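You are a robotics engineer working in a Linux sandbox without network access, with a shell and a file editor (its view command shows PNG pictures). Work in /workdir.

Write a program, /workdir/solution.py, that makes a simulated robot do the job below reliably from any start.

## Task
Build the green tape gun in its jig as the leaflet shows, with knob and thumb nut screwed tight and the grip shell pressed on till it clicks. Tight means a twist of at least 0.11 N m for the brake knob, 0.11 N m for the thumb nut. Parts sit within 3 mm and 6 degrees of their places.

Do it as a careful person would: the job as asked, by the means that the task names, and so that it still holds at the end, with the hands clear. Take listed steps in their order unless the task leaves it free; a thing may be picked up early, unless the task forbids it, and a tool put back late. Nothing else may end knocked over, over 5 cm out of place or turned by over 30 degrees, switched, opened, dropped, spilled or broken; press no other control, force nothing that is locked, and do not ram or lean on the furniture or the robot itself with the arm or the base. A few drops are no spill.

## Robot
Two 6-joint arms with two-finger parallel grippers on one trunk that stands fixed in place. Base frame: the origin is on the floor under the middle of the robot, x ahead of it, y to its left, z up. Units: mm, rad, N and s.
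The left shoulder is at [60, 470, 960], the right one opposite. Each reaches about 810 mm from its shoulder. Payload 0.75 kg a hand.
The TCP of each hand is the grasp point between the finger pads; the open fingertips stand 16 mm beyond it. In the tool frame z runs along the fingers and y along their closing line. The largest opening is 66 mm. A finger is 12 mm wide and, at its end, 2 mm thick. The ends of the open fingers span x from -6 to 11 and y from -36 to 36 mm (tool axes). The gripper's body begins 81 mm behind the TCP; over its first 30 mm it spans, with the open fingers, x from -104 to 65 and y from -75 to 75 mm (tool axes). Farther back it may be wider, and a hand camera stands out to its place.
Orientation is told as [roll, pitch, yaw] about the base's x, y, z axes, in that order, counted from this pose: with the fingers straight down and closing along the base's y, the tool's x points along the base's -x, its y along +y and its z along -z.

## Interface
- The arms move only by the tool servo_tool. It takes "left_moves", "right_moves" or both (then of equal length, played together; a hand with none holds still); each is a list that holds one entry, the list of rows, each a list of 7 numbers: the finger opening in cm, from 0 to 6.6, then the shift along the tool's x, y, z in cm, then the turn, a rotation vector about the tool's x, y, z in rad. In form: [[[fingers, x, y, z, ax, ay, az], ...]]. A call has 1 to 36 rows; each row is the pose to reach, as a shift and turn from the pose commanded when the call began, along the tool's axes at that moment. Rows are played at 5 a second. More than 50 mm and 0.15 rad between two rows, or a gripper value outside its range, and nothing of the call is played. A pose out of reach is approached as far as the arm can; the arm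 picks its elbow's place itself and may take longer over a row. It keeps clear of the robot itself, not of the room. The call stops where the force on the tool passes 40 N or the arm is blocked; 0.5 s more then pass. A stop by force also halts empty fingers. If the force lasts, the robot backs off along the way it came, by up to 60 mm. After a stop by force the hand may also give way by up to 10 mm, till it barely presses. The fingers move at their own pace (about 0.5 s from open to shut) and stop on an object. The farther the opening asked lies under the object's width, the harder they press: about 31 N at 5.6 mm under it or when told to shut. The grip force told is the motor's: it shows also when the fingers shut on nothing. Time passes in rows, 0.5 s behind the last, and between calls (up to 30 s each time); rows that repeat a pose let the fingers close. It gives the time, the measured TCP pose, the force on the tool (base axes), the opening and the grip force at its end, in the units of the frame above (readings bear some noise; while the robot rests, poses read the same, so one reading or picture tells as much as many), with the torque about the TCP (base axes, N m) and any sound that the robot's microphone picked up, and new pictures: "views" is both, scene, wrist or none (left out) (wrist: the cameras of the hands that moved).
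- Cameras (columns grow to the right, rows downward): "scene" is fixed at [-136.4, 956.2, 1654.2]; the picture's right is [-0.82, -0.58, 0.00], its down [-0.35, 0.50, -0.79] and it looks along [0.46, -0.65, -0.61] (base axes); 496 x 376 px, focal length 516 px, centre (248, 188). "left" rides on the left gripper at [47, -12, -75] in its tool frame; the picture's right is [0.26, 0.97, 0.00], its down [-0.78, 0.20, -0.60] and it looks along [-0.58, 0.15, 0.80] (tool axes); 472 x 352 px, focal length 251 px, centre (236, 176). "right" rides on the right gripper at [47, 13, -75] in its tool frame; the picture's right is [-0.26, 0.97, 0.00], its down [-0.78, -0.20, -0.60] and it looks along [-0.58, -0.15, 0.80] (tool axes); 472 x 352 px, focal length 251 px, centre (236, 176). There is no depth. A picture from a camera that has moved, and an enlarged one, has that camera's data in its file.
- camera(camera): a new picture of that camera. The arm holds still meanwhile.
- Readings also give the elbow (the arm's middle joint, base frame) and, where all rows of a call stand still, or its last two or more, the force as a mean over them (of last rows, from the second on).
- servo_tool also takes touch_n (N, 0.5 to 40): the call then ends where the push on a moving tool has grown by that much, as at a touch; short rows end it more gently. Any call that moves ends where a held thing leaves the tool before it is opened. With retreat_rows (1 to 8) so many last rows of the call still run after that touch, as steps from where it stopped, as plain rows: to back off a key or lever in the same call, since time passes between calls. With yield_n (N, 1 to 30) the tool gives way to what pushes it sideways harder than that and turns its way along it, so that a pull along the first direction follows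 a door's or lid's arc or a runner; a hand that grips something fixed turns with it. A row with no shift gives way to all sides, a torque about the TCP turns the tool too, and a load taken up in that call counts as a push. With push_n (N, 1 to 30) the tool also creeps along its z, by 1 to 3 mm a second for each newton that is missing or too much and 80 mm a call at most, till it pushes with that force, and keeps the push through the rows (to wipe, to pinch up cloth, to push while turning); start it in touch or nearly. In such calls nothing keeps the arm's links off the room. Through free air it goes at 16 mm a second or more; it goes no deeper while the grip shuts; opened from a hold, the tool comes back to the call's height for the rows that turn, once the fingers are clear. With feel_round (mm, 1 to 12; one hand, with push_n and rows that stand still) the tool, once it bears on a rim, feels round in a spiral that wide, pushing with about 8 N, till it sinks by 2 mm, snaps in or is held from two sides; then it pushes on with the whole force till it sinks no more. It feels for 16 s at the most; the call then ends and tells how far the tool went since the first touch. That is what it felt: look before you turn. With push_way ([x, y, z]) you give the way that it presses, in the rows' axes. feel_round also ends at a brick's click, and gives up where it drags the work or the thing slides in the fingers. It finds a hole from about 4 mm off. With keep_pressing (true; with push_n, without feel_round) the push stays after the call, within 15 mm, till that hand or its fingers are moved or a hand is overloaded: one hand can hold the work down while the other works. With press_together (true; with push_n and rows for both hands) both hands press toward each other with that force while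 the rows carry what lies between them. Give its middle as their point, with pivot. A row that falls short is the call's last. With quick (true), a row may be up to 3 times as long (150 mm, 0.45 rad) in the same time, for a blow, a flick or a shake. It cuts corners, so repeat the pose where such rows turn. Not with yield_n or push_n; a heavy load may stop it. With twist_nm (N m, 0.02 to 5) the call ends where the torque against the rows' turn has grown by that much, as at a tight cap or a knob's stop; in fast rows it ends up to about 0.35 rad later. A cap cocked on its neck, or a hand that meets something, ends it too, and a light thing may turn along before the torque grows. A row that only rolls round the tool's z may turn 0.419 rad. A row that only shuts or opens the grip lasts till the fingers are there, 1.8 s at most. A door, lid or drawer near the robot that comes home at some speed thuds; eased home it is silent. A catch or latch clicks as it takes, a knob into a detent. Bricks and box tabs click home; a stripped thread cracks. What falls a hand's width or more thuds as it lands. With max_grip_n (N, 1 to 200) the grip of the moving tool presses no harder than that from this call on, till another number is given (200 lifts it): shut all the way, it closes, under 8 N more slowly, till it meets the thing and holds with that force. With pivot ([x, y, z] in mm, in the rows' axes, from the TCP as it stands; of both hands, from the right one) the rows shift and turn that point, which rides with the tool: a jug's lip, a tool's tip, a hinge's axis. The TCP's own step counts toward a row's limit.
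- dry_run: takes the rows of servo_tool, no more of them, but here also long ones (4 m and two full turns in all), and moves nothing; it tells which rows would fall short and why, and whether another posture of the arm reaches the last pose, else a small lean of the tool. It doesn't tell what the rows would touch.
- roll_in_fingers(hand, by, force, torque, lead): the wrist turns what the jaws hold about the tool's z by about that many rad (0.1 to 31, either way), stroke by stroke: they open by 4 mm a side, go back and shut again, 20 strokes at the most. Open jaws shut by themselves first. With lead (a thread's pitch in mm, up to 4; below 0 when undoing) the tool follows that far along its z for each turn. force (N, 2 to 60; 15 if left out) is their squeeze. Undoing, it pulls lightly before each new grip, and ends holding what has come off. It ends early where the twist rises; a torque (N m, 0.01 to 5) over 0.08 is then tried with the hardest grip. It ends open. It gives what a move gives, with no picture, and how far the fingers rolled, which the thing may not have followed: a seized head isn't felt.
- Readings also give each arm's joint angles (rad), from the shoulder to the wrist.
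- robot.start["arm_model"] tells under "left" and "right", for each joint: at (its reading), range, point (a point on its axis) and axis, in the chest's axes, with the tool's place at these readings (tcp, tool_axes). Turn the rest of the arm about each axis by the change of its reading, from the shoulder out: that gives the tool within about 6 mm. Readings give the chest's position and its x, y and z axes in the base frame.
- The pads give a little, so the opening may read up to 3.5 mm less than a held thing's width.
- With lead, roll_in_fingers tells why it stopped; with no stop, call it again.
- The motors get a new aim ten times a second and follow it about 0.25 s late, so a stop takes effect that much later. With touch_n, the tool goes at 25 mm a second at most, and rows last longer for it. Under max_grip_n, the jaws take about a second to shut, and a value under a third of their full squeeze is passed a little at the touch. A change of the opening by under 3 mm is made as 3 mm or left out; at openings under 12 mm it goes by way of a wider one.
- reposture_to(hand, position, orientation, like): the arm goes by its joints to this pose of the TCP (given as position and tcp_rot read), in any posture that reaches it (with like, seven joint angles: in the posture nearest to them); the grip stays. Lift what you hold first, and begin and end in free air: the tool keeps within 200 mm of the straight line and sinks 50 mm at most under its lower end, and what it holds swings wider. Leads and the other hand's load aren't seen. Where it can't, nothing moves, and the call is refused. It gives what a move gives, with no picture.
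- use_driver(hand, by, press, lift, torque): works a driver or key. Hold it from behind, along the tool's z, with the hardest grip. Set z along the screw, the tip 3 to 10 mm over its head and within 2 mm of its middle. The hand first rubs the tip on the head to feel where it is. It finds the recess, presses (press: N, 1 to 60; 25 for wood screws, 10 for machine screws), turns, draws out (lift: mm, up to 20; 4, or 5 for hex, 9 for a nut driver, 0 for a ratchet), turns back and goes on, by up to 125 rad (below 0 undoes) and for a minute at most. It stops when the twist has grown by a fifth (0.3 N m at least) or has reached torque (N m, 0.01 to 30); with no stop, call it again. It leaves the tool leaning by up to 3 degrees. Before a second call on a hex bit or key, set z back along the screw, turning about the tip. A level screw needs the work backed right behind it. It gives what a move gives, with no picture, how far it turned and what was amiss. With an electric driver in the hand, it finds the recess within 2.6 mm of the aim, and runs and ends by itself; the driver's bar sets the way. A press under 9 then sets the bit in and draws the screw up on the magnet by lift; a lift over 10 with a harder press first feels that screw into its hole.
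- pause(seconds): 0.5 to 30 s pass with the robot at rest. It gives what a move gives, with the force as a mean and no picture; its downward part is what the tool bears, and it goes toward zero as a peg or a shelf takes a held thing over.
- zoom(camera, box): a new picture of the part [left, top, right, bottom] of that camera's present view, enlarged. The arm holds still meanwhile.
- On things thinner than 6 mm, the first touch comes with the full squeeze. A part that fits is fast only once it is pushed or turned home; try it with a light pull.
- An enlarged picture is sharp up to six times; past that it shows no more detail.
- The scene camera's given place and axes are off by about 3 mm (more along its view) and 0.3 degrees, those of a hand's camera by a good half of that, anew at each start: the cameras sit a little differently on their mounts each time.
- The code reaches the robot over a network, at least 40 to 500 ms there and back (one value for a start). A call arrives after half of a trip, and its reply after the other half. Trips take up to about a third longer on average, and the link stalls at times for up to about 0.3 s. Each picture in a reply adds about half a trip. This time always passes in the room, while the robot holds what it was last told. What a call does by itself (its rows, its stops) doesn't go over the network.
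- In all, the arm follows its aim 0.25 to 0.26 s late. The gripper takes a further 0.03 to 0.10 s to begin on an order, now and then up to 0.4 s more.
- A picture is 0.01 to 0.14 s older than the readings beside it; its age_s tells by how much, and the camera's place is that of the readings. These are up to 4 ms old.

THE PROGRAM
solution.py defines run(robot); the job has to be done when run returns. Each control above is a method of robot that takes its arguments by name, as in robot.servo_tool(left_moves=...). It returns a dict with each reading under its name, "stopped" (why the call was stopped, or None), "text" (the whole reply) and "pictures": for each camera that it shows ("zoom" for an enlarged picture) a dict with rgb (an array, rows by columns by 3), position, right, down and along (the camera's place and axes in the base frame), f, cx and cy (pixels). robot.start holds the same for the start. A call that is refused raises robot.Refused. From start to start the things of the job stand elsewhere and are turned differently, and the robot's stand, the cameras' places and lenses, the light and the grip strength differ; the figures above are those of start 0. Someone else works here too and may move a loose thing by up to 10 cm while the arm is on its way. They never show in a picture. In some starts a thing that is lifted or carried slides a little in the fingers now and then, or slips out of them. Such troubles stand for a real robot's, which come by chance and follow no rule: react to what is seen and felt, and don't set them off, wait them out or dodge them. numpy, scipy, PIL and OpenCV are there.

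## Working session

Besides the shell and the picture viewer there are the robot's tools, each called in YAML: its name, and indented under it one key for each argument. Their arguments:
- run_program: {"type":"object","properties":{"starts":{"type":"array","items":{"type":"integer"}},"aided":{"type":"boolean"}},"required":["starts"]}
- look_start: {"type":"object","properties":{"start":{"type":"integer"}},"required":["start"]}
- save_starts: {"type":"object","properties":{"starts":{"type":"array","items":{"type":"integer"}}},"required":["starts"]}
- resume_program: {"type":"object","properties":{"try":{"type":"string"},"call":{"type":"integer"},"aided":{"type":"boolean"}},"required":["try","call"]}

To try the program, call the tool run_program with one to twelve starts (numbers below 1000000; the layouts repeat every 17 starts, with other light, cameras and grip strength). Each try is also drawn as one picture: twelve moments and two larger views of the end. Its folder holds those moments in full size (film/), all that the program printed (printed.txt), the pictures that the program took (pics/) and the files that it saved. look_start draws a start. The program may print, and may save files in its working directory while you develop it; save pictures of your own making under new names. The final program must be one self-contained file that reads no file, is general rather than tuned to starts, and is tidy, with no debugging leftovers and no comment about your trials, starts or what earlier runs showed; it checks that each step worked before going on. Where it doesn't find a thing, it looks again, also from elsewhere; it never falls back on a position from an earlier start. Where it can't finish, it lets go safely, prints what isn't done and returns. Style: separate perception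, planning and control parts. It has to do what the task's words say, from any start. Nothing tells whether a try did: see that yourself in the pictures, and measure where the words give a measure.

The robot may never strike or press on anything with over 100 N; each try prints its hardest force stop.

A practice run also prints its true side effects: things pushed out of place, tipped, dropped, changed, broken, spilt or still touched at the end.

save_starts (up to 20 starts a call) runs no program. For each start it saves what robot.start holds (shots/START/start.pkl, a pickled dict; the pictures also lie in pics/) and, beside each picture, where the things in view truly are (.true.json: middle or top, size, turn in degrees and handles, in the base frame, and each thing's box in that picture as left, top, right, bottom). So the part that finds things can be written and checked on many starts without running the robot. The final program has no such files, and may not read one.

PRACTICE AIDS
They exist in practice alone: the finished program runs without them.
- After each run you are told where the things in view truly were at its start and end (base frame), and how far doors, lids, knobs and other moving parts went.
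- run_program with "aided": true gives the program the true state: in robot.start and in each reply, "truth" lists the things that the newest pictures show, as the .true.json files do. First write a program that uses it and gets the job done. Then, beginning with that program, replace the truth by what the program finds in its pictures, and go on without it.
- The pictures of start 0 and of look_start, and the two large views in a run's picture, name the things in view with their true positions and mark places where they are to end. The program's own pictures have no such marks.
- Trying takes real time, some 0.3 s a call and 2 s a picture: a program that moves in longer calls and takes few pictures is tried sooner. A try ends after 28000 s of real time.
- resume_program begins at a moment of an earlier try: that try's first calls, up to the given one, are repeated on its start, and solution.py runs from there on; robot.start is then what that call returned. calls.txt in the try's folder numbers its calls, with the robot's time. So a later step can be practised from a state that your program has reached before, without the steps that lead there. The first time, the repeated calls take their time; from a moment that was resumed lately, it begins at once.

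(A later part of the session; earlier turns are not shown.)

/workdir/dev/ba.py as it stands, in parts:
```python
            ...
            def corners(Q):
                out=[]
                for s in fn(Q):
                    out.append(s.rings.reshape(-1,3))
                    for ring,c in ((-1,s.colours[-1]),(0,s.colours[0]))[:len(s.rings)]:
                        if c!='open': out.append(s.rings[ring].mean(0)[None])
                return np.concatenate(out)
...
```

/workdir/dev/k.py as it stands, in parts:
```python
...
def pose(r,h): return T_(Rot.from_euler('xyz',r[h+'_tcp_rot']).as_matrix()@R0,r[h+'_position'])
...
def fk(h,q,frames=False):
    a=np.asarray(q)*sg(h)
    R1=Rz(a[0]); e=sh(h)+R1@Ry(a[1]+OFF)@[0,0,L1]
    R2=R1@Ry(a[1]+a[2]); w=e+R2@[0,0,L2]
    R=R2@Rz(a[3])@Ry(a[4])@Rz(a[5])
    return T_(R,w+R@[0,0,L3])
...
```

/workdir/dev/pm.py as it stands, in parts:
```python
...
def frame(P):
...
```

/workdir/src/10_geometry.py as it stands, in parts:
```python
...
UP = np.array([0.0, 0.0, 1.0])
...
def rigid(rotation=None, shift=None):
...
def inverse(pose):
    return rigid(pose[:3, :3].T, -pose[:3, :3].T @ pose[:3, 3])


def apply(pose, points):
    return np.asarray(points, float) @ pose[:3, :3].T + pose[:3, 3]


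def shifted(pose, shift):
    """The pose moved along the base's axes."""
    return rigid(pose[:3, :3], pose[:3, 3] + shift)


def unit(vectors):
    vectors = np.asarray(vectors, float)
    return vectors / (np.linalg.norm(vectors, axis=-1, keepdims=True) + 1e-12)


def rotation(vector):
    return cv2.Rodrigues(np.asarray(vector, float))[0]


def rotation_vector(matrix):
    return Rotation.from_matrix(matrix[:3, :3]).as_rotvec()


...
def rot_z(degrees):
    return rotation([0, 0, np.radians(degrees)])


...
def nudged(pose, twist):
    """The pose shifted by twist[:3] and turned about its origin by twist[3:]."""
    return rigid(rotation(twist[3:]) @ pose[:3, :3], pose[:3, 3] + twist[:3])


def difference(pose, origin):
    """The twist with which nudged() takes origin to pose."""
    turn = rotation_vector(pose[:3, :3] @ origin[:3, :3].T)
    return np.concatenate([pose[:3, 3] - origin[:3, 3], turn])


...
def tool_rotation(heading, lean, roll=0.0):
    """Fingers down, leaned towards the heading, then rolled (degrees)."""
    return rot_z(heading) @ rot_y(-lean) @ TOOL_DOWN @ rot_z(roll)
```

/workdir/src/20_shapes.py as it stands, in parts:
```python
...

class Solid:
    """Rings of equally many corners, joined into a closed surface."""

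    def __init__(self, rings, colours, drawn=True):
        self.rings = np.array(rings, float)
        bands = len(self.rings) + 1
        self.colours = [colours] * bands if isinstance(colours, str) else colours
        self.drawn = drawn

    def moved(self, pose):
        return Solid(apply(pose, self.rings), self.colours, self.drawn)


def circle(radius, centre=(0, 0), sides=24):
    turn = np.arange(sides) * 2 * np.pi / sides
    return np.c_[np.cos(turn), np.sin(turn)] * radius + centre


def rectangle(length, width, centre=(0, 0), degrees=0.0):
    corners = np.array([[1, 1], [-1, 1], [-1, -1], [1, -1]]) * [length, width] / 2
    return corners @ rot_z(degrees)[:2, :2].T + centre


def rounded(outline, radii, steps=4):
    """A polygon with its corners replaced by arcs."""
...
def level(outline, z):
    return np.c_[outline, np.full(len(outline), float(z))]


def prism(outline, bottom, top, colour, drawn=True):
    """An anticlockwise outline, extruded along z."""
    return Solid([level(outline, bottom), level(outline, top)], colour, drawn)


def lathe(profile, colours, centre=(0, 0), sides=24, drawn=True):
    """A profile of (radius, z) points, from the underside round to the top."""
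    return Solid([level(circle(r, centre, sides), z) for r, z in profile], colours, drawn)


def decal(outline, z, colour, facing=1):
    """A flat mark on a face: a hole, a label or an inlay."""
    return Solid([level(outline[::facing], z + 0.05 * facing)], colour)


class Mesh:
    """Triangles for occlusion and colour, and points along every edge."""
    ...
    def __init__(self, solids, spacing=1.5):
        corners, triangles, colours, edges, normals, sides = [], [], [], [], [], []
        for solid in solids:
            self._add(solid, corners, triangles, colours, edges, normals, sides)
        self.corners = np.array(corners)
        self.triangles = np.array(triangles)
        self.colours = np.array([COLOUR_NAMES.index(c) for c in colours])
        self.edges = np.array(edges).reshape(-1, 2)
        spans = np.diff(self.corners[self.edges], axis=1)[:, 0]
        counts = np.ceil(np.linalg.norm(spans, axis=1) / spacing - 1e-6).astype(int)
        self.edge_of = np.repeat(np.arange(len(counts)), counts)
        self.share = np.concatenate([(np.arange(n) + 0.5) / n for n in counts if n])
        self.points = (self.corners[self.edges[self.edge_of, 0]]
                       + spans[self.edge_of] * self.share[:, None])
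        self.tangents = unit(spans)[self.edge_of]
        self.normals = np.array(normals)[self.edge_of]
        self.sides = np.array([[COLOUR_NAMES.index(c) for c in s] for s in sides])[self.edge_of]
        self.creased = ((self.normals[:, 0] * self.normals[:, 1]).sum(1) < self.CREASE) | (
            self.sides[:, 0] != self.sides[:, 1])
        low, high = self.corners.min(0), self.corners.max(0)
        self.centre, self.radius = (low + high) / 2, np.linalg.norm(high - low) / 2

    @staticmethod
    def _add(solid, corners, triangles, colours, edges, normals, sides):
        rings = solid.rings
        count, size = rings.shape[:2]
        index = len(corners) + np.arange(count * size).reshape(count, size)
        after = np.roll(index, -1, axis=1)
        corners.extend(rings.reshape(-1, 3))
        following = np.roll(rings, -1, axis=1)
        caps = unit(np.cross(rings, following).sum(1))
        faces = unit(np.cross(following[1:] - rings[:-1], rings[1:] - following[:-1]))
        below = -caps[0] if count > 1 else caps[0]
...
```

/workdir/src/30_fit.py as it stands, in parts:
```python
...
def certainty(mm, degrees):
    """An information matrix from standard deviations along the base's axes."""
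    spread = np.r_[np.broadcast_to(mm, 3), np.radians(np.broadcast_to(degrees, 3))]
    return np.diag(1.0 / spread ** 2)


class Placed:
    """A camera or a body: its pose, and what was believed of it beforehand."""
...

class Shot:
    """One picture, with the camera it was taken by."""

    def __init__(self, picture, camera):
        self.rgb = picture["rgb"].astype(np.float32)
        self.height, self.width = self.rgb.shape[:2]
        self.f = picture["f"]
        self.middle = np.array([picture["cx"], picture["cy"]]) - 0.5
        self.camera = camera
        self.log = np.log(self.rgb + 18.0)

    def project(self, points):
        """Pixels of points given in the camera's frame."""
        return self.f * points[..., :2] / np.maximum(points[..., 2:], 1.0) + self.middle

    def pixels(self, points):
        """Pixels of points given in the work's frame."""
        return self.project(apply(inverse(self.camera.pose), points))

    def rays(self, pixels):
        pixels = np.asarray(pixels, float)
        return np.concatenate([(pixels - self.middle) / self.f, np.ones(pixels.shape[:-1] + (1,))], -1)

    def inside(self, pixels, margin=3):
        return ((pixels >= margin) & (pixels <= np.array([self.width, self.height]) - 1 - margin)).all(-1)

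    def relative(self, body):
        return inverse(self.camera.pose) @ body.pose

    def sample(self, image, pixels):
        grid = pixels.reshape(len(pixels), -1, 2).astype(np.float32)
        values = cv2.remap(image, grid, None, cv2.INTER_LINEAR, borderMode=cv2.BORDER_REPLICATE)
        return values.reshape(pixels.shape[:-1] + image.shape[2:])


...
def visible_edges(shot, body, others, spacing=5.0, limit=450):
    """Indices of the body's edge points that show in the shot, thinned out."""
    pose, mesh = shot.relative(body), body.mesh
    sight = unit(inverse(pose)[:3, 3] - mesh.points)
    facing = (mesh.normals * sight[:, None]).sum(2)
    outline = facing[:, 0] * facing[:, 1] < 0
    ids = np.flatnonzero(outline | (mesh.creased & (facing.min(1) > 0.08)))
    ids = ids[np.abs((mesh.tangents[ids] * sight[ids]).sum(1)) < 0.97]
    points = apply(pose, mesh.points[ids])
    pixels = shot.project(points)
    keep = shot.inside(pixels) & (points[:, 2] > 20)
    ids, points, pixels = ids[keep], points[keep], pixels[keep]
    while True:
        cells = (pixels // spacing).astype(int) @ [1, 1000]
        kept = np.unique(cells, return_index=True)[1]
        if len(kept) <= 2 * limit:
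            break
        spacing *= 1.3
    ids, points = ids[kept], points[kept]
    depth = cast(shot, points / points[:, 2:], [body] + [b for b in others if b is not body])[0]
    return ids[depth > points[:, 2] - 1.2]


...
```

View /workdir/tmp/m.png

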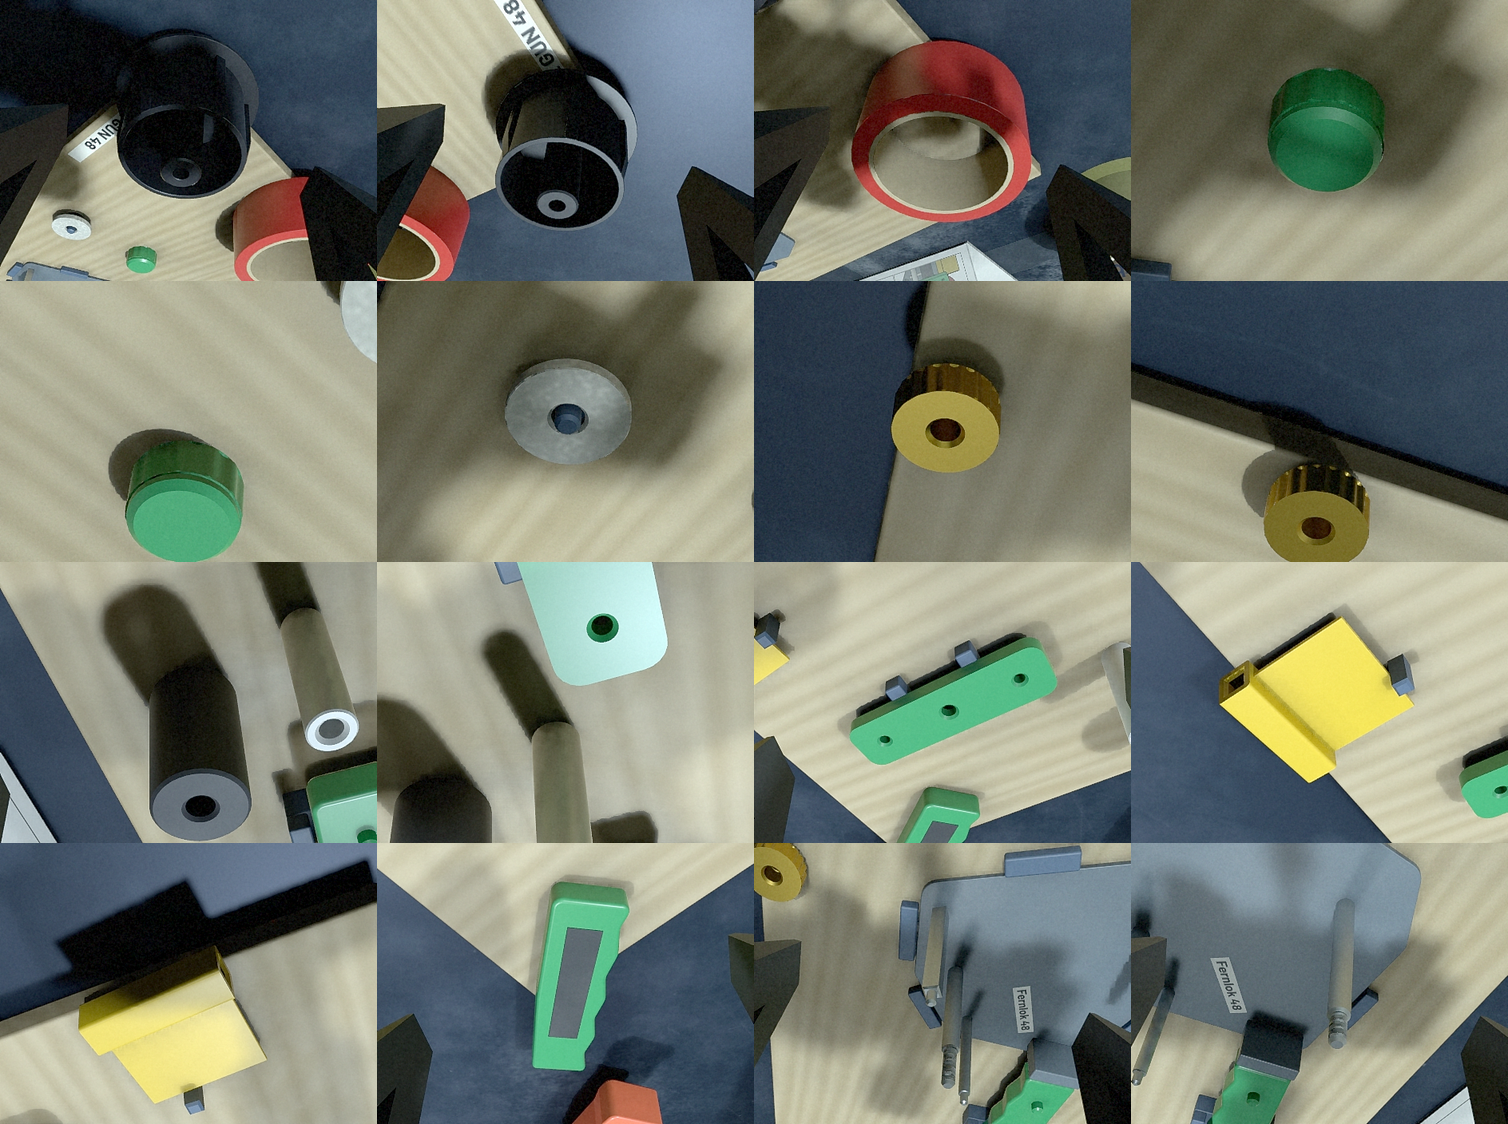

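```bash
cd /workdir; cat dev/t6.py dev/t7.py dev/ba.py; python3 - <<'E'
import pickle
L=pickle.load(open('runs/007_start9/log.pkl','rb'))['log']
print(L[1]['r']['text'][:1500]); print(L[1]['r'].keys())
E
```

```text
from ba import *
from dv import CAM
PAR.update(ll=36,lw=9,pegh=6,BH=14)
FM=Mesh(fingers(PAR,66.))
groups=[];show={};rec=[]
def jig2(P): return jig(P)+pegs(P)
for run in ('004_start1','004_start8'):
    P,d=pics(run); tr=d['truth']
    B=np.array(tr['tape gun board']['centre'])-[0,0,3]
    jb=body(jig2,rigid(None,B)); parts={}
    for n,(f,H) in PARTS.items():
        t=tr[n]; R=rot_z(t['yaw']); c=np.array([0,0,H/2])
        if n=='tape wiper':
            R=rot_z(t['yaw'])@rot_x(90); c=np.array([18.5,0,26])
        elif t['tilt']==180: R=R@rot_x(180)
        elif t['tilt']>0: continue
        parts[n]=body(f,rigid(R,t['centre']-R@c),certainty(1.,1.),n)
    for i,p in enumerate(P):
        if p['kind']=='camera' and p['cam']!='scene' and p['tag']:
            h=p['cam']; cam=Placed(campose(p),certainty(6,4)); s0=Shot(p,cam); s1=Shot(P[i+1],cam)
            allb=[jb]+list(parts.values()); fx=[Placed(b.pose,None,b.mesh) for b in allb]
            fg=Placed(cam.pose@inv(CAM[h]),None,FM)
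            sc=coarse_turn(s0,fx,[fg]); 
            for r,ss in((6,[s0]),(6,[s0,s1])):
                fg.pose=cam.pose@inv(CAM[h]); T=fit(ss,fx,[fg],reach=r)
            sup=np.concatenate([t.support for t in T])
            if sup.mean()>.45:
                groups.append(([s0,s1],allb,[fg])); show[run,p['tag'],i]=groups[-1]; rec.append((run,h,p['state'],cam))
            else: print('bad',run,p['tag'],sup.mean())
skip=('BL','BW','q1x','q1y','cbt','cbu','c2','hx','sw0','pegx','ll','lw','pegh','BH')
names=[n for n in PAR if not n.startswith('f_') and n not in skip]
ba(PAR,names,groups,(10,6,4,3),limit=300,psig=1.)
savepar(PAR); pickle.dump([(r,h,s,c.pose,c.spread) for r,h,s,c in rec],open('cams.pkl','wb'))
ims=[]
for run,t,k in (('004_start1','tape hub',2),('004_start1','tape hub',3),('004_start1','tape wiper',1),('004_start8','tape wiper',-1),('004_start1','cheek plate',2),('004_start1','thumb nut',0),('004_start8','grip shell',0),('004_start1','rubber roller',3),('004_start8','red tape roll',2)):
    g=[v for kk,v in show.items() if kk[:2]==(run,t)][k]; ims.append(Image.fromarray(overlay(g[0][1],g[1],g[2],scale=1.15,g=.7)))
mont(ims,'/workdir/tmp/a.png',3,1)
from ba import *
from dv import CAM
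PAR.update(tT=14,tH=51.5,tb=8,tL=44,tB0=3,tB1=49,tt=1.6,q2x=-45,q2y=-300,q2s=6,q2h=14,ix=0,iW=15,iy=1,sH=15)
FM=Mesh(fingers(PAR,66.))
groups=[];show={}
def jig2(P): return jig(P)+pegs(P)
cams=pickle.load(open('cams.pkl','rb')); k=0
for run in ('004_start1','004_start8'):
    P,d=pics(run); tr=d['truth']
    B=np.array(tr['tape gun board']['centre'])-[0,0,3]
    jb=body(jig2,rigid(None,B)); V=[]
    for i,p in enumerate(P):
        if p['kind']=='camera' and p['cam']!='scene' and p['tag']:
            c=cams[k]; k+=1
            if p['tag'] in('tape wiper','grip shell','cheek plate'):
                cam=Placed(c[3],np.linalg.inv(c[4])); V.append((p['tag'],[Shot(p,cam),Shot(P[i+1],cam)],Placed(cam.pose@inv(CAM[p['cam']]),None,FM)))
    parts=[]
    for n,c in (('tape wiper',[18.5,0,26]),('grip shell',[0,0,7.5])):
        t=tr[n]; best=[]
        if n=='grip shell' and t['tilt']>0: continue
        for a in(0,180):
            R=rot_z(t['yaw']+a)@rot_x(t['tilt']); b=body(PARTS[n][0],rigid(R,t['centre']-R@c),certainty(2,4))
            sh=[Shot(dict(rgb=s.rgb,f=s.f,cx=s.middle[0]+.5,cy=s.middle[1]+.5),Placed(s.camera.pose)) for tg,ss,fg in V if tg==n for s in ss]
            T=fit(sh,[b],reach=14); best.append((np.concatenate([x.support for x in T]).mean(),a,b))
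        print(run,n,[x[:2] for x in best]); parts.append(max(best,key=lambda x:x[0])[2]); print(parts[-1].pose[:3])
    for tg,ss,fg in V: groups.append((ss,[jb]+parts,[fg])); show[run,tg,len(groups)]=groups[-1]
ba(PAR,'tT tH tb tL tB0 tB1 tt q2x q2y q2s q2h ix iy iW iL sH'.split(),groups,(12,8,6,4,3),limit=400,psig=2.)
savepar(PAR)
ims=[]
for run,t,k in (('004_start1','tape wiper',1),('004_start1','tape wiper',3),('004_start8','tape wiper',-1),('004_start8','grip shell',0)):
    g=[v for kk,v in show.items() if kk[:2]==(run,t)][k]; ims.append(Image.fromarray(overlay(g[0][1],g[1],g[2],scale=1.51,g=.8)))
mont(ims,'/workdir/tmp/a.png',2,1)
from ld import *
import pm
from pm import *
def ba(P,names,groups,reaches=(8,5,3,3),psig=3.,verbose=True,limit=700):
    """groups: list of (shots, bodies, others); body.fn(P)->solids"""
    fns={}
    for sh,bs,ot in groups:
        for b in list(bs)+list(ot):
            if hasattr(b,'fn'): fns.setdefault(b.fn,[]).append(b)
    P0=dict(P)
    for reach in reaches:
        dV={}
        for fn,bs in fns.items():
            m=Mesh(fn(P),spacing=getattr(fn,'spacing',1.0))
            for b in bs: b.mesh=m
            def corners(Q):
                out=[]
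                for s in fn(Q):
                    out.append(s.rings.reshape(-1,3))
                    for ring,c in ((-1,s.colours[-1]),(0,s.colours[0]))[:len(s.rings)]:
                        if c!='open': out.append(s.rings[ring].mean(0)[None])
                return np.concatenate(out)
            dV[fn]=np.stack([(corners({**P,n:P[n]+.01})-m.corners)/.01 for n in names],-1)
        traces=[]
        for sh,bs,ot in groups:
            traces+=[Trace(s,b,list(bs)+list(ot),reach,limit) for s in sh for b in bs]
        traces=[t for t in traces if len(t.ids)>5]
        for t in traces:
            m=t.body.mesh; t.base=t.points.copy()
            if hasattr(t.body,'fn'):
                e=m.edges[m.edge_of[t.ids]]; s=m.share[t.ids][:,None,None]; D=dV[t.body.fn]; t.D=D[e[:,0]]*(1-s)+D[e[:,1]]*s
            else: t.D=np.zeros((len(t.ids),3,len(names)))
        free=list({id(n):n for t in traces for n in (t.body,t.shot.camera) if n.prior is not None}.values())
        K=len(names); sl={id(n):np.arange(K+6*i,K+6*i+6) for i,n in enumerate(free)}; dp=np.zeros(K)
        for blur in np.geomspace(reach/2,0.8 if reach<=3 else reach/4,6):
            N=np.zeros((K+6*len(free),)*2); g=np.zeros(len(N))
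            N[:K,:K]=np.eye(K)/psig**2; g[:K]=(np.array([P0[n]-P[n] for n in names])-dp)/psig**2
            for n in free: N[np.ix_(sl[id(n)],sl[id(n)])]=n.prior; g[sl[id(n)]]=n.prior@difference(n.expected,n.pose)
            for t in traces:
                t.points=t.base+t.D@dp
                w,slope,res,wt=t.equations(blur)
                rows=[np.einsum('ni,nik->nk',slope@t.body.pose[:3,:3],t.D)]; idx=[np.arange(K)]
                for n,sg_ in ((t.body,1),(t.shot.camera,-1)):
                    if id(n) in sl: rows.append(sg_*np.c_[slope,np.cross(w-n.pose[:3,3],slope)]); idx.append(sl[id(n)])
                rows=np.hstack(rows); idx=np.concatenate(idx); W=rows*(wt/(1+blur**2))[:,None]
                N[np.ix_(idx,idx)]+=W.T@rows; g[idx]+=W.T@res
            st=np.linalg.solve(N,g); dp+=st[:K]
            for n in free: n.pose=nudged(n.pose,st[sl[id(n)]])
        for n,x in zip(names,dp): P[n]=float(P[n]+x)
        sd=np.sqrt(np.diag(np.linalg.inv(N))[:K])
        if verbose: print('reach',reach,'support',round(np.concatenate([t.support for t in traces]).mean(),3))
    for fn,bs in fns.items():
        m=Mesh(fn(P))
        for b in bs: b.mesh=m
    print(' '.join(f'{n}={P[n]:.2f}'+(f'(±{s:.1f})' if s>.15 else '') for n,s in zip(names,sd)))
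    return traces
def savepar(P): json.dump(P,open('/workdir/dev/par.json','w'))
def body(fn,pose,prior=None,name=''):
    b=Placed(pose,prior,Mesh(fn(PAR)),name); b.fn=fn; return b
clock: 3.1
left_position: [575.9, 31.6, 869.3]
left_tcp_rot: [0.049, -0.696, -0.762]
left_contact_force: [-0.3, 0.0, 1.7]
left_wrist_torque: [0.05, 0.12, 0.03]
left_grip_width: 65.9
left_finger_force: 0.0
left_joint angles: [0.709, 0.843, 0.0, 1.042, -0.024, 0.56, -0.021]
left_elbow: [260.0, 299.2, 1114.9]
right_position: [371.5, -189.8, 1018.5]
right_tcp_rot: [-0.011, 0.011, 0.003]
right_contact_force: [-1.0, 0.3, 0.4]
right_wrist_torque: [-0.02, 0.04, 0.04]
right_grip_width: 65.9
right_finger_force: 0.0
right_joint angles: [0.733, 0.218, 0.0, 1.428, -0.002, 1.513, 0.73]
right_elbow: [151.2, -387.9, 1240.1]
left joints allow a turn about the tool's z of: [2.967, -2.967]
chest position: [0.0, -0.1, 960.0]
chest axes: [[1.0, 0.0, 0.0], [0.0, 1.0, 0.0], [0.0, 0.0, 1.0]]
dict_keys(['stopped', 'text', 'clock', 'left_position', 'left_tcp_rot', 'left_contact_force', 'left_wrist_torque', 'left_grip_width', 'left_finger_force', 'left_joint angles', 'left_elbow', 'right_position', 'right_tcp_rot', 'right_contact_force', 'right_wrist_torque', 'right_grip_width', 'right_finger_force', 'right_joint angles', 'right_elbow', "left joints allow a turn about the tool's z of", 'chest position', 'chest axes', 'truth', 'pictures'])
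```

```bash
cd /workdir; cat > src/00_header.py <<'E'
"""Builds the green tape gun in its jig.

Lengths are in mm.  Everything is planned in the work frame, whose origin is
the middle of the board's top.  The file has five parts: geometry, shapes,
perception, planning and control, followed by the job itself.
"""

import itertools

import cv2
import numpy as np
from scipy.ndimage import gaussian_filter1d
from scipy.spatial.transform import Rotation

E
python3 - <<'E'
s=open('/workdir/src/10_geometry.py').read()
s=s.replace('''def apply(pose, points):''','''def grid(*axes):
    """Every combination of the values, one to a row."""
    return np.stack(np.meshgrid(*axes, indexing="ij"), -1).reshape(-1, len(axes))


def apply(pose, points):''')
s=s.replace('"""The pose moved along the base\'s axes."""\n    return rigid(pose[:3, :3], pose[:3, 3] + shift)','"""The pose, or stack of poses, moved along the outer axes."""\n    moved = np.array(pose)\n    moved[..., :3, 3] += shift\n    return moved')
s=s.rstrip()+'''


def spin(axis, angles):
    """A stack of poses turned about the x (0), y (1) or z (2) axis."""
    angles = np.asarray(angles, float)
    poses = np.tile(np.eye(4), angles.shape + (1, 1))
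    i, j = (axis + 1) % 3, (axis + 2) % 3
    poses[..., i, i] = poses[..., j, j] = np.cos(angles)
    poses[..., j, i] = np.sin(angles)
    poses[..., i, j] = -np.sin(angles)
    return poses


class Linkage:
    """One arm's nominal kinematics in the base frame; works on stacks too."""

    UPPER, FORE, HAND = 305.94, 300.0, 199.7
    CRANK = np.arctan2(60.0, 300.0)
    MOVING = [0, 1, 3, 4, 5, 6]

    def __init__(self, side, start):
        model = start["arm_model"][side]
        self.shoulder = np.array(start["chest position"]) + model["point"][1]
        self.low, self.high = np.array(model["range"])[self.MOVING].T
        self.signs = np.array([-1, 1, 1, -1, 1, -1]) if side == "left" else np.ones(6)

    def links(self, joints):
        """Frames at the elbow, at the wrist (before it bends) and at the TCP."""
        a = np.moveaxis(np.asarray(joints) * self.signs, -1, 0)
        upper = rigid(None, self.shoulder) @ spin(2, a[0]) @ spin(1, a[1] + self.CRANK)
        elbow = upper @ rigid(None, UP * self.UPPER) @ spin(1, a[2] - self.CRANK)
        wrist = elbow @ rigid(None, UP * self.FORE) @ spin(2, a[3])
        return elbow, wrist, wrist @ spin(1, a[4]) @ spin(2, a[5]) @ rigid(None, UP * self.HAND)

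    def forward(self, joints):
        return self.links(joints)[2]

    def solve(self, poses):
        """Joints for the poses, elbow up; NaN where they are out of reach."""
        wrist = poses[..., :3, 3] - poses[..., :3, 2] * self.HAND - self.shoulder
        span = np.linalg.norm(wrist, axis=-1)
        span = np.where((span < self.UPPER + self.FORE) & (span > 100), span, np.nan)
        yaw = np.arctan2(wrist[..., 1], wrist[..., 0])
        slope = np.arccos(wrist[..., 2] / span)
        spare = (self.UPPER ** 2 - self.FORE ** 2) / span
        upper = slope - np.arccos((span + spare) / (2 * self.UPPER)) - self.CRANK
        fore = slope + np.arccos((span - spare) / (2 * self.FORE))
        turn = spin(1, -fore) @ spin(2, -yaw) @ poses
        return np.stack([yaw, upper, fore - upper,
                         np.arctan2(turn[..., 1, 2], turn[..., 0, 2]),
                         np.arccos(np.clip(turn[..., 2, 2], -1, 1)),
                         np.arctan2(turn[..., 2, 1], -turn[..., 2, 0])], -1) * self.signs

    def room(self, joints):
        """Radians left to a limit, a straight elbow or a straight wrist."""
        low = np.maximum(self.low, [-np.inf, -np.inf, self.CRANK + 0.16, -np.inf, 0.1, -np.inf])
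        return np.nan_to_num(np.minimum(joints - low, self.high - joints).min(-1), nan=-1.0)

    def loads(self, joints):
        """Levers (m) of the elbow, wrist and hand about each joint that gravity loads."""
        elbow, wrist, tool = self.links(joints)
        hinge = elbow[..., :3, 1]
        moment = np.cross(UP, tool[..., :3, 2]) * self.HAND / 1000
        fore = (np.cross(UP, elbow[..., :3, 2]) * hinge).sum(-1) * self.FORE / 1000
        upper = (np.cross(UP, elbow[..., :3, 3] - self.shoulder) * hinge).sum(-1) / 1000
        hand = (moment * hinge).sum(-1)
        roll = (moment * wrist[..., :3, 2]).sum(-1) * self.signs[3]
        bend = (moment * wrist[..., :3, 1]).sum(-1)
        none = np.zeros_like(upper)
        return np.stack([none, 1.4 * upper + fore + 0.4 * hand, fore + 0.4 * hand,
                         0.4 * roll, 0.4 * bend, none], -1)


'''
open('/workdir/src/10_geometry.py','w').write(s)
s=open('/workdir/src/20_shapes.py').read()
s=s.replace('''class Solid:''','''COLOUR_NAMES = ("open", "wood", "blue", "plate", "steel", "green", "black", "red", "card",
                "felt", "rubber", "white", "yellow", "brass", "finger", "hole", "paper")


class Solid:''',1)
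s=s.replace('''        self.centre, self.radius = (low + high) / 2, np.linalg.norm(high - low) / 2
''','''        self.centre, self.radius = (low + high) / 2, np.linalg.norm(high - low) / 2

    def surface(self, spacing):
        """Points spread over the faces, with their normals and colours."""
        a, b, c = self.corners[self.triangles].transpose(1, 0, 2)
        normals = np.cross(b - a, c - a)
        areas = np.cumsum(np.linalg.norm(normals, axis=1)) / 2
        faces = np.searchsorted(areas, np.arange(0.5, areas[-1] / spacing ** 2) * spacing ** 2)
        u, v = (np.arange(len(faces))[:, None] * [0.7548777, 0.5698403] % 1).T[:, :, None]
        points = a[faces] + np.sqrt(u) * ((b - a)[faces] + v * (c - b)[faces])
        return points, unit(normals[faces]), self.colours[faces]
''')
open('/workdir/src/20_shapes.py','w').write(s)
E
cat > src/25_models.py <<'E'
BOARD = (260.0, 700.0, 14.0)
BOARD_TOP = 754.0
PLATE = 3.0
POST_TOP = 55.0
POST_HEADING = 118.0
AXLE = np.array([45.6, 75.5])
MIDDLE_POST = np.array([-32.7, 25.3])
SQUARE_POST = MIDDLE_POST + 35.0 * rot_z(POST_HEADING)[:2, 0]
GUIDE_POST = MIDDLE_POST - 35.0 * rot_z(POST_HEADING)[:2, 0]
HANDLE = rigid(rot_z(-90), [41.9, -72.9, 27.0])


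def handle_outline():
    along = np.r_[-55.8, np.linspace(-49, 49, 22), 55.8]
    front = np.c_[along, -15.5 - 1.23 * np.cos(2 * np.pi * (along - 2.0) / 27.7)]
    t = np.linspace(-1, 1, 9)
    back = np.c_[-55.8 * t, 17.0 - 1.1 * t - 2.0 * t ** 2]
    radii = np.zeros(len(front) + len(back))
    radii[[0, len(front) - 1, len(front), -1]] = 2.7
    return rounded(np.r_[front, back], radii, 2)


def post(centre, radius, shoulder, tip, top):
    return lathe([(radius, PLATE), (radius, shoulder), (tip, shoulder + 0.01),
                  (tip, top - 1.5), (tip - 1, top)], "steel", centre, 16)


def frame_solids():
    plate = [(78.4, 67.5), (66.4, 101.6), (31.3, 107.5), (-60.7, 67.6),
             (-52.5, 17.2), (-22.6, -20.7), (61.5, -20.7)]
    peg = [(3, 0), (3, 5), (2, 6)]
    return [prism(rounded(plate, 7.6), 0, PLATE, "plate"),
            post(AXLE, 4, 66.2, 3, 78), post(MIDDLE_POST, 4, POST_TOP, 3, 74.4),
            post(GUIDE_POST, 3, POST_TOP, 2, 61.5),
            prism(rectangle(6.4, 6.4, SQUARE_POST, POST_HEADING), PLATE, POST_TOP, "steel"),
            lathe([(2, POST_TOP), (2, 60), (1, 61.5)], "steel", SQUARE_POST, 16),
            prism(rectangle(31.7, 9, (41.6, -11.6)), PLATE, 27.3, "plate"),
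            decal(rectangle(36, 9, (11.6, 11.3), POST_HEADING), PLATE, "paper"),
            prism(handle_outline(), -13.8, 0, "green").moved(HANDLE),
            lathe(peg, "green", (34, 0), 12).moved(HANDLE),
            lathe(peg, "green", (-34, 0), 12).moved(HANDLE)]


def board_solids():
    blocks = [(29.6, 7.7, (74.5, 22.5), 78.9, 5.4), (29.6, 7.7, (-16.5, 91.7), 23.5, 5.4),
              (29.6, 7.7, (-61.2, 41.8), 98.9, 5.4), (29.6, 7.7, (-41.2, -4.5), 128.2, 5.4),
              (30, 15.3, (37.7, -103), 0, 11.7), (8, 15.3, (18.7, -103), 0, 20.5),
              (8, 15.3, (63, -103), 0, 20.5), (6, 6, (-45, -300), 0, 13),
              (40, 7.5, (25.6, -237), 0, 7.3), (40, 7.5, (25.6, -273), 0, 7.3)]
    pegs = [(2.8, (-60, -225)), (3.8, (-60, -160)), (3.6, (-75, 175))]
    return ([prism(rectangle(*BOARD[:2]), -BOARD[2], 0, "wood")]
            + [prism(rectangle(*block[:4]), 0, block[4], "blue") for block in blocks]
            + [lathe([(radius, 0), (radius, 13)], "blue", centre, 12) for radius, centre in pegs])


def bores(outline, height):
    return [decal(outline, height, "hole"), decal(outline, 0, "hole", -1)]


def part_solids():
    """Each part as it sits in the gun, with its origin under the middle of its bore."""
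    hub = [(44, 0), (44, 2), (35, 2.01), (35, 48.5), (32, 48.51), (32, 2.5), (11, 2.51), (11, 61)]
    roll = [(38.1, 0), (41.2, 0), (51, 0), (51, 48), (41.2, 48), (38.1, 48), (38.1, 0)]
    return {
        "washer": [lathe([(17, 0), (17, 4)], "felt", sides=32)] + bores(circle(4.7), 4),
        "hub": [lathe(hub, "black", sides=48), decal(circle(4.4), 61, "hole")],
        "roll": [lathe(roll, ["open", "card", "red", "red", "red", "card", "card", "open"], sides=48)],
        "knob": [lathe([(14.6, 0), (14.6, 14), (12.5, 16)], "green", sides=32),
                 decal(circle(3.5), 0, "hole", -1)],
        "guide": [lathe([(7, 0), (7, 51.5)], "white")] + bores(circle(3.4), 51.5),
        "rubber": [lathe([(14.3, 0), (15, 0.8), (15, 50.7), (14.3, 51.5)], "rubber", sides=32)]
        + bores(circle(4.4), 51.5),
        "wiper": [prism(rectangle(13.8, 13.8), 0, 51.5, "yellow"),
                  prism(rectangle(37.1, 1.4, (25.45, 0)), 2, 49.5, "yellow")] + bores(rectangle(7.5, 7.5), 51.5),
        "cheek": [prism(rounded(rectangle(98, 28), 7), 0, 7, "green")] + bores(circle(3.3, sides=16), 7)
        + bores(circle(2.3, (35, 0), 16), 7) + bores(circle(2.3, (-35, 0), 16), 7),
        "nut": [lathe([(6.9, 0), (6.9, 2.8), (12, 2.81), (12, 12)], "brass")] + bores(circle(3.4), 12),
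        "shell": [prism(handle_outline(), 0, 14.2, "green"), decal(rectangle(69.5, 15.7, (7.7, 0)), 14.2, "rubber")],
    }


FINGER_SECTIONS = [(-81, -20, 20, 8.5, 28), (-62, -22, 22, 7, 28), (-53, -28.5, 29.5, 6, 28),
                   (-46, -28, 27, 5.5, 27.5), (-35, -20.1, 18.4, 5.2, 24.8), (16, -1.4, 8.7, 0, 1)]
HAND_BOXES = [((-21, -75, -105), (22, 75, -81)), ((-36, -36, -142), (36, 36, -95)),
              ((-104, -40, -148), (-36, 40, -105)), ((-28, -28, -235), (28, 28, -140))]
CAMERA_MOUNTS = {"left": rigid(rotation(np.radians([-31.14, -23.97, 72.45])), [47.2, -12.4, -74.6]),
                 "right": rigid(rotation(np.radians([-25.64, -33.36, 100.78])), [47.1, 12.6, -75.4])}


def finger_solids(opening):
    """Both fingers in the tool frame; only the tapering tips have trustworthy edges."""
    solids = []
    for side in (1, -1):
        rings = [level(np.array([[high, outer], [low, outer], [low, inner], [high, inner]])[::side]
                       * [1, side] + [0, side * opening / 2], z)
                 for z, low, high, inner, outer in FINGER_SECTIONS]
        solids += [Solid(rings[-2:], ["open", "finger", "finger"]), Solid(rings[:-1], "finger", False)]
    return solids


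def hand_solids(opening):
    boxes = [prism(rectangle(*np.subtract(high, low)[:2], np.add(high, low)[:2] / 2), low[2], high[2], "finger", False)
             for low, high in HAND_BOXES]
    return finger_solids(opening) + boxes


FRAME_MESH = Mesh(frame_solids())
BOARD_MESH = Mesh(board_solids(), 2.0)
PART_MESHES = {name: Mesh(solids, 1.0) for name, solids in part_solids().items()}


E
python3 - <<'E'
s=open('/workdir/src/30_fit.py').read()
old=s[s.index('class Shot:'):s.index('    def project(self, points):')]
s=s.replace(old,'''class Shot:
    """One picture, with the camera it was taken by."""

    def __init__(self, picture, camera):
        self.height, self.width = picture["rgb"].shape[:2]
        self.f = picture["f"]
        self.middle = np.array([picture["cx"], picture["cy"]]) - 0.5
        self.camera = camera
        self.log = np.log(picture["rgb"].astype(np.float32) + 18.0)
        self.free = np.ones((self.height, self.width), np.uint8)
        self.blockers = []

    def cover(self, solids):
        """Leave out the pixels behind solids given in the camera's frame."""
        for solid in solids:
            for band in zip(solid.rings, solid.rings[1:]):
                outline = cv2.convexHull(np.round(self.project(np.concatenate(band))).astype(np.int32))
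                cv2.fillConvexPoly(self.free, outline, 0)
        size = 2 * int(1.5 + self.f / 200) + 1
        self.free = cv2.erode(self.free, np.ones((size, size), np.uint8))

''')
s=s.replace('''        return ((pixels >= margin) & (pixels <= np.array([self.width, self.height]) - 1 - margin)).all(-1)
''','''        bounded = np.clip(pixels, margin, np.array([self.width, self.height]) - 1 - margin)
        whole = np.round(bounded).astype(int)
        return (bounded == pixels).all(-1) & (self.free[whole[..., 1], whole[..., 0]] > 0)
''')
s=s.replace('''[body] + [b for b in others if b is not body])[0]''','''[body] + shot.blockers + [b for b in others if b is not body])[0]''')
s=s.replace('''        grid = pixels.reshape(len(pixels), -1, 2).astype(np.float32)
        values = cv2.remap(image, grid, None,''','''        places = pixels.reshape(len(pixels), -1, 2).astype(np.float32)
        values = cv2.remap(image, places, None,''')
s=s.replace("along the base's axes","along the work's axes")
open('/workdir/src/30_fit.py','w').write(s)
E
cat > build.py <<'E'
import glob,sys
def code(): return ''.join(open(f).read().rstrip()+'\n\n\n' for f in sorted(glob.glob('/workdir/src/*.py'))).rstrip()+'\n'
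if __name__=='__main__':
    open(sys.argv[1] if len(sys.argv)>1 else '/workdir/dev/sol.py','w').write(code())
E
python3 build.py; cd dev; python3 - <<'E'
from sol import *
import k,pickle,time
st=pickle.load(open('../shots/3/start.pkl','rb'))
for h in('left','right'):
    L=Linkage(h,st); q=np.array(st[h+'_joint angles'])[L.MOVING]+[.1,.1,.1,.5,-.3,.2]
    print(np.abs(L.forward(q)-k.fk(h,q)).max(), L.solve(L.forward(q))-q, L.room(q), L.loads(q), L.shoulder)
    Q=np.tile(q,(1000,1)); t=time.time(); L.solve(L.forward(Q)); print(time.time()-t)
print({n:(len(m.points),len(m.triangles),len(m.surface(3)[0])) for n,m in PART_MESHES.items()})
E
```

```text
0.19999999999997442 [ 0.00000000e+00 -1.66533454e-16  4.44089210e-16  0.00000000e+00
 -2.22044605e-16  0.00000000e+00] 0.91273 [ 0.          0.50861629  0.3008709  -0.03551193  0.00382348  0.        ] [ 59.9 470.2 960. ]
0.0017933845520019531
0.19999999999997442 [ 0.00000000e+00  7.77156117e-16 -4.44089210e-16 -5.55111512e-17
 -2.22044605e-16  0.00000000e+00] 0.76873 [ 0.          0.56457742  0.30523154 -0.03708995  0.00452388  0.        ] [  59.9 -469.8  960. ]
0.0018048286437988281
{'washer': (480, 176, 263), 'hub': (10944, 792, 4027), 'roll': (7440, 576, 3784), 'knob': (856, 216, 302), 'guide': (1392, 144, 293), 'rubber': (2208, 304, 699), 'wiper': (736, 40, 789), 'cheek': (772, 176, 800), 'nut': (792, 240, 198), 'shell': (1379, 168, 1358)}
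```

```bash
cd /workdir; cat > src/40_calibration.py <<'E'
SIDES = ("left", "right")


class Calibration:
    """Where the hands truly are, learnt from what their cameras see of the work.

    The unknowns are the base's place and, for each arm, the joints' zeros,
    their bending under load and the place of the TCP.
    """

    ARM_SPREAD = np.r_[np.radians([1, 1, 1, 2, 2, 2]), np.radians([0, 1.5, 2, 6, 6, 0]), 1.5, 1.5, 1.5]
    SPREAD = np.r_[30, 30, 10, np.radians([0.3, 0.3, 3]), ARM_SPREAD, ARM_SPREAD]
    SCATTER = np.linalg.inv(certainty(1.0, 0.25))

    def __init__(self, start):
        self.linkages = {side: Linkage(side, start) for side in SIDES}
        self.mounts = {side: Placed(CAMERA_MOUNTS[side], certainty(1.5, 0.25)) for side in SIDES}
        self.anchor(rigid(None, [530.0, 0.0, BOARD_TOP]))

    def anchor(self, board):
        """Start afresh from a rough pose of the board in the base frame."""
        self.board = board
        self.values = np.zeros(len(self.SPREAD))
        self.covariance = np.eye(len(self.SPREAD))
        self.sightings = []

    def _unpack(self, side, values):
        values = (self.values if values is None else values) * self.SPREAD
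        own = values[6:].reshape(2, -1)[SIDES.index(side)]
        return inverse(nudged(self.board, values[:6])), own[:6], own[6:12], rigid(None, own[12:])

    @property
    def base(self):
        return self._unpack(SIDES[0], None)[0]

    def tool(self, side, joints, values=None):
        base, zeros, bending, tip = self._unpack(side, values)
        linkage = self.linkages[side]
        return base @ linkage.forward(joints + zeros + bending * linkage.loads(joints)) @ tip

    def joints(self, side, poses):
        """The readings at which the hand truly has these poses."""
        base, zeros, bending, tip = self._unpack(side, None)
        linkage = self.linkages[side]
        joints = linkage.solve(inverse(base) @ poses @ inverse(tip)) - zeros
        return joints - bending * linkage.loads(joints)

    def _slopes(self, side, joints):
        """Camera poses at the readings, and their twists by each unknown."""
        poses = np.array([self.tool(side, joints, self.values + step) @ self.mounts[side].pose
                          for step in np.r_[np.zeros((1, len(self.values))), 1e-3 * np.eye(len(self.values))]])
        turn = poses[1:, ..., :3, :3] @ np.swapaxes(poses[0, ..., :3, :3], -1, -2)
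        twists = np.concatenate([poses[1:, ..., :3, 3] - poses[0, ..., :3, 3], turn[..., [2, 0, 1], [1, 2, 0]]], -1)
        return poses[0], np.moveaxis(twists, 0, -1) / 1e-3

    def camera(self, side, joints):
        pose, slopes = self._slopes(side, joints)
        return Placed(pose, np.linalg.inv(slopes @ self.covariance @ slopes.T + 2 * self.SCATTER))

    def learn(self, side, joints, camera):
        """Take in a camera whose pose was fitted to the work."""
        seen = np.linalg.inv(camera.spread) - camera.prior + certainty(100, 30)
        pose = nudged(camera.pose, np.linalg.solve(seen, camera.prior @ difference(camera.pose, camera.expected)))
        self.sightings.append((side, joints, pose, np.linalg.inv(np.linalg.inv(seen) + self.SCATTER)))
        for _ in range(3 if len(self.sightings) < 12 else 1):
            self._solve()

    def _solve(self):
        normal, pull = np.eye(len(self.values)), -self.values
        for side in SIDES:
            own = [s[1:] for s in self.sightings if s[0] == side]
            if not own:
                continue
            poses, slopes = self._slopes(side, np.array([s[0] for s in own]))
            for (_, seen, weight), pose, slope in zip(own, poses, slopes):
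                miss = difference(seen, pose)
                expected = np.linalg.inv(np.linalg.inv(weight) + slope @ self.covariance @ slope.T)
                weight = weight / (1 + miss @ expected @ miss / 25)
                normal += slope.T @ weight @ slope
                pull = pull + slope.T @ weight @ miss
        self.covariance = np.linalg.inv(normal)
        self.values = self.values + self.covariance @ pull


E
cat > dev/harness.py <<'E'
"""development wrapper: logs every call"""
import pickle,time,numpy as np
class Logged:
    def __init__(s,robot):
        s._r=robot; s.start=robot.start; s.Refused=robot.Refused; s.log=[]; s.truth={}; s.last=robot.start; s.tag=None; s._note(robot.start)
    def _note(s,r):
        for t in r.get('truth',[]) or []: s.truth[t['name']]=t
    def __getattr__(s,name):
        f=getattr(s._r,name)
        def g(**k):
            r=f(**k); s._note(r)
            if 'left_position' in r: s.last=r
            s.log.append(dict(name=name,k=k,r=r,tag=s.tag,state={a:b for a,b in s.last.items() if a not in('pictures','truth','text','arm_model')}))
            return r
        return g
    def save(s,f='log.pkl',**more): pickle.dump(dict(start=s.start,log=s.log,truth=s.truth,**more),open(f,'wb'))
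E
python3 build.py; cd dev; python3 - <<'E'
from sol import *
import pickle
np.set_printoptions(precision=2,suppress=True,linewidth=200)
st=pickle.load(open('../shots/3/start.pkl','rb'))
C=Calibration(st)
def view(side,target,heading,lean,distance,up=12,roll=0):
    R=tool_rotation(heading,lean,roll); m=CAMERA_MOUNTS[side]
    ray=R@m[:3,:3]@[0,-np.sin(np.radians(up)),np.cos(np.radians(up))]
    return rigid(R,np.array(target)-ray*distance-R@m[:3,3])
im=np.zeros((500,1100,3),'uint8')
cnt=np.zeros((50,110))
for side,s in(('left',1),('right',-1)):
    for t,h,l,d in (((0,130),-15,-8,430),((0,340),0,-8,330),((-10,300),50,0,330),((0,60),-55,0,330),((-120,200),-20,-20,330),((100,250),-30,10,330)):
        T=view(side,[t[0],s*t[1],0],s*h,l,d); q=C.joints(side,T); print(side,(T[:3,3]+[530,0,754]).round(),q,C.linkages[side].room(q))
        sh=Shot(st['pictures'][side],Placed(T@CAMERA_MOUNTS[side])); sh.cover([x.moved(inverse(CAMERA_MOUNTS[side])) for x in finger_solids(66)])
        G=grid(np.arange(240,-260,-10),np.arange(540,-560,-10),[0]); cnt+=sh.inside(sh.pixels(G)).reshape(50,110)
for r in cnt[::3,::3].astype(int): print(''.join(map(str,r)))
E
```

```text
left [ 443.  119. 1085.] [0.72  nan  nan  nan  nan  nan] -1.0
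left [477. 317. 989.] [0.33 0.4  1.26 0.05 1.61 0.33] 0.5852225478723134
left [482. 220. 979.] [0.54 0.48 1.16 0.   1.51 1.41] 0.6926150898433121
left [462. 117. 979.] [ 0.72  0.69  0.8   0.    1.65 -0.24] 0.4455490109363162
left [399. 180. 995.] [0.66 0.56 1.   0.11 1.91 0.33] 0.2927214113857728
left [512. 292. 961.] [ 0.36  0.35  1.44  0.03  1.18 -0.17] 0.8754576962247016
right [ 443. -119. 1084.] [0.72  nan  nan  nan  nan  nan] -1.0
right [ 476. -317.  988.] [0.33 0.4  1.27 0.05 1.61 0.33] 0.5882138530634371
right [ 482. -220.  979.] [0.53 0.48 1.16 0.   1.5  1.41] 0.695806687820943
right [ 462. -117.  979.] [ 0.72  0.68  0.81  0.    1.65 -0.24] 0.4516047852414706
right [ 399. -180.  994.] [0.66 0.56 1.01 0.11 1.9  0.33] 0.29679212220824214
right [ 512. -292.  960.] [ 0.36  0.35  1.44  0.03  1.18 -0.17] 0.8749621833971933
4444333456665555566655555666543333444
4444433456665555678765555666543334444
3444443546665576776776755666453344443
3444444456666556666666556666543444443
3454444466666654666664566666644444543
2355544466666654666664566666644455533
2234555466766544466644456676645555322
3334445566766655446445466667655444333
2432334455767666558556667665544332343
2444433334566566552556656654333344442
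1344444334455666544456665544333444431
1233334444453344332334433544444333321
1223334443323333334433333233444333221
1223433333323332444442333233333343221
1012222222111112344432111112222222101
0022222222111122234322211112222222200
1111112222111111132311111112222111111
```

```bash
cd /workdir; cat > solution.py <<'E'
import sys; sys.path.insert(0,'/workdir/dev')
from sol import *
from harness import Logged
def view(side,target,heading,lean,distance,up=12,roll=0):
    R=tool_rotation(heading,lean,roll); m=CAMERA_MOUNTS[side]
    ray=R@m[:3,:3]@[0,-np.sin(np.radians(up)),np.cos(np.radians(up))]
    return rigid(R,np.array(target)-ray*distance-R@m[:3,3])
def run(robot):
    robot=Logged(robot); C=Calibration(robot.start); aim={}; rng=np.random.default_rng(int(robot.start['left_position'][0]*10))
    def jump(h,q):
        T=C.linkages[h].forward(q)
        robot.reposture_to(hand=h,position=T[:3,3].tolist(),orientation=Rotation.from_matrix(T[:3,:3]@TOOL_DOWN).as_euler('xyz').tolist(),like=np.insert(q,2,0).tolist()); aim[h]=q
    def go(h,q,g=6.6):
        L=C.linkages[h]; d,a=gap(L.forward(q),L.forward(aim[h])); n=int(max(d/28,a/5,np.abs(q-aim[h]).max()/.08))+1
        Q=aim[h]+(q-aim[h])*np.linspace(0,1,n+1)[1:,None]; M=inverse(L.forward(aim[h]))@L.forward(Q)
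        robot.servo_tool(**{h+'_moves':[[[g,*(m[:3,3]/10).tolist(),*rotation_vector(m).tolist()] for m in M]]}); robot.log[-1].update(h=h,q0=aim[h],q1=q); aim[h]=q
    park={h:C.linkages[h].solve(rigid(tool_rotation(0,0),[330,s*430,1020])) for h,s in(('left',1),('right',-1))}
    for h in SIDES: jump(h,park[h])
    robot.tag='park'; robot.camera(camera='scene')
    for h,s in(('left',1),('right',-1)):
        for i,(t,hd,l,d) in enumerate((((0,340),0,-8,330),((-10,300),50,0,330),((100,250),-30,10,330),((-120,200),-20,-20,330),((0,130),-15,0,400),((0,60),-55,0,330))):
            go(h,C.joints(h,view(h,[t[0],s*t[1],0],s*hd,l,d))); robot.tag=f's{i}'; robot.camera(camera=h)
        k=0
        while k<3:
            T=view(h,[rng.uniform(-50,50),rng.uniform(-30,80),30],s*rng.uniform(-80,0),rng.uniform(0,40),rng.uniform(230,300),up=5)
            q=C.joints(h,T)
            if C.linkages[h].room(q)<.1 or T[2,3]<160 or np.abs(q-aim[h]).max()>1.5: continue
            go(h,q,(6.6,4.5,3.)[k]); robot.tag=f'j{k}'; robot.camera(camera=h); k+=1
        go(h,(park[h]+aim[h])/2); go(h,park[h])
    robot.save()
E
```

```text
(no output)
```

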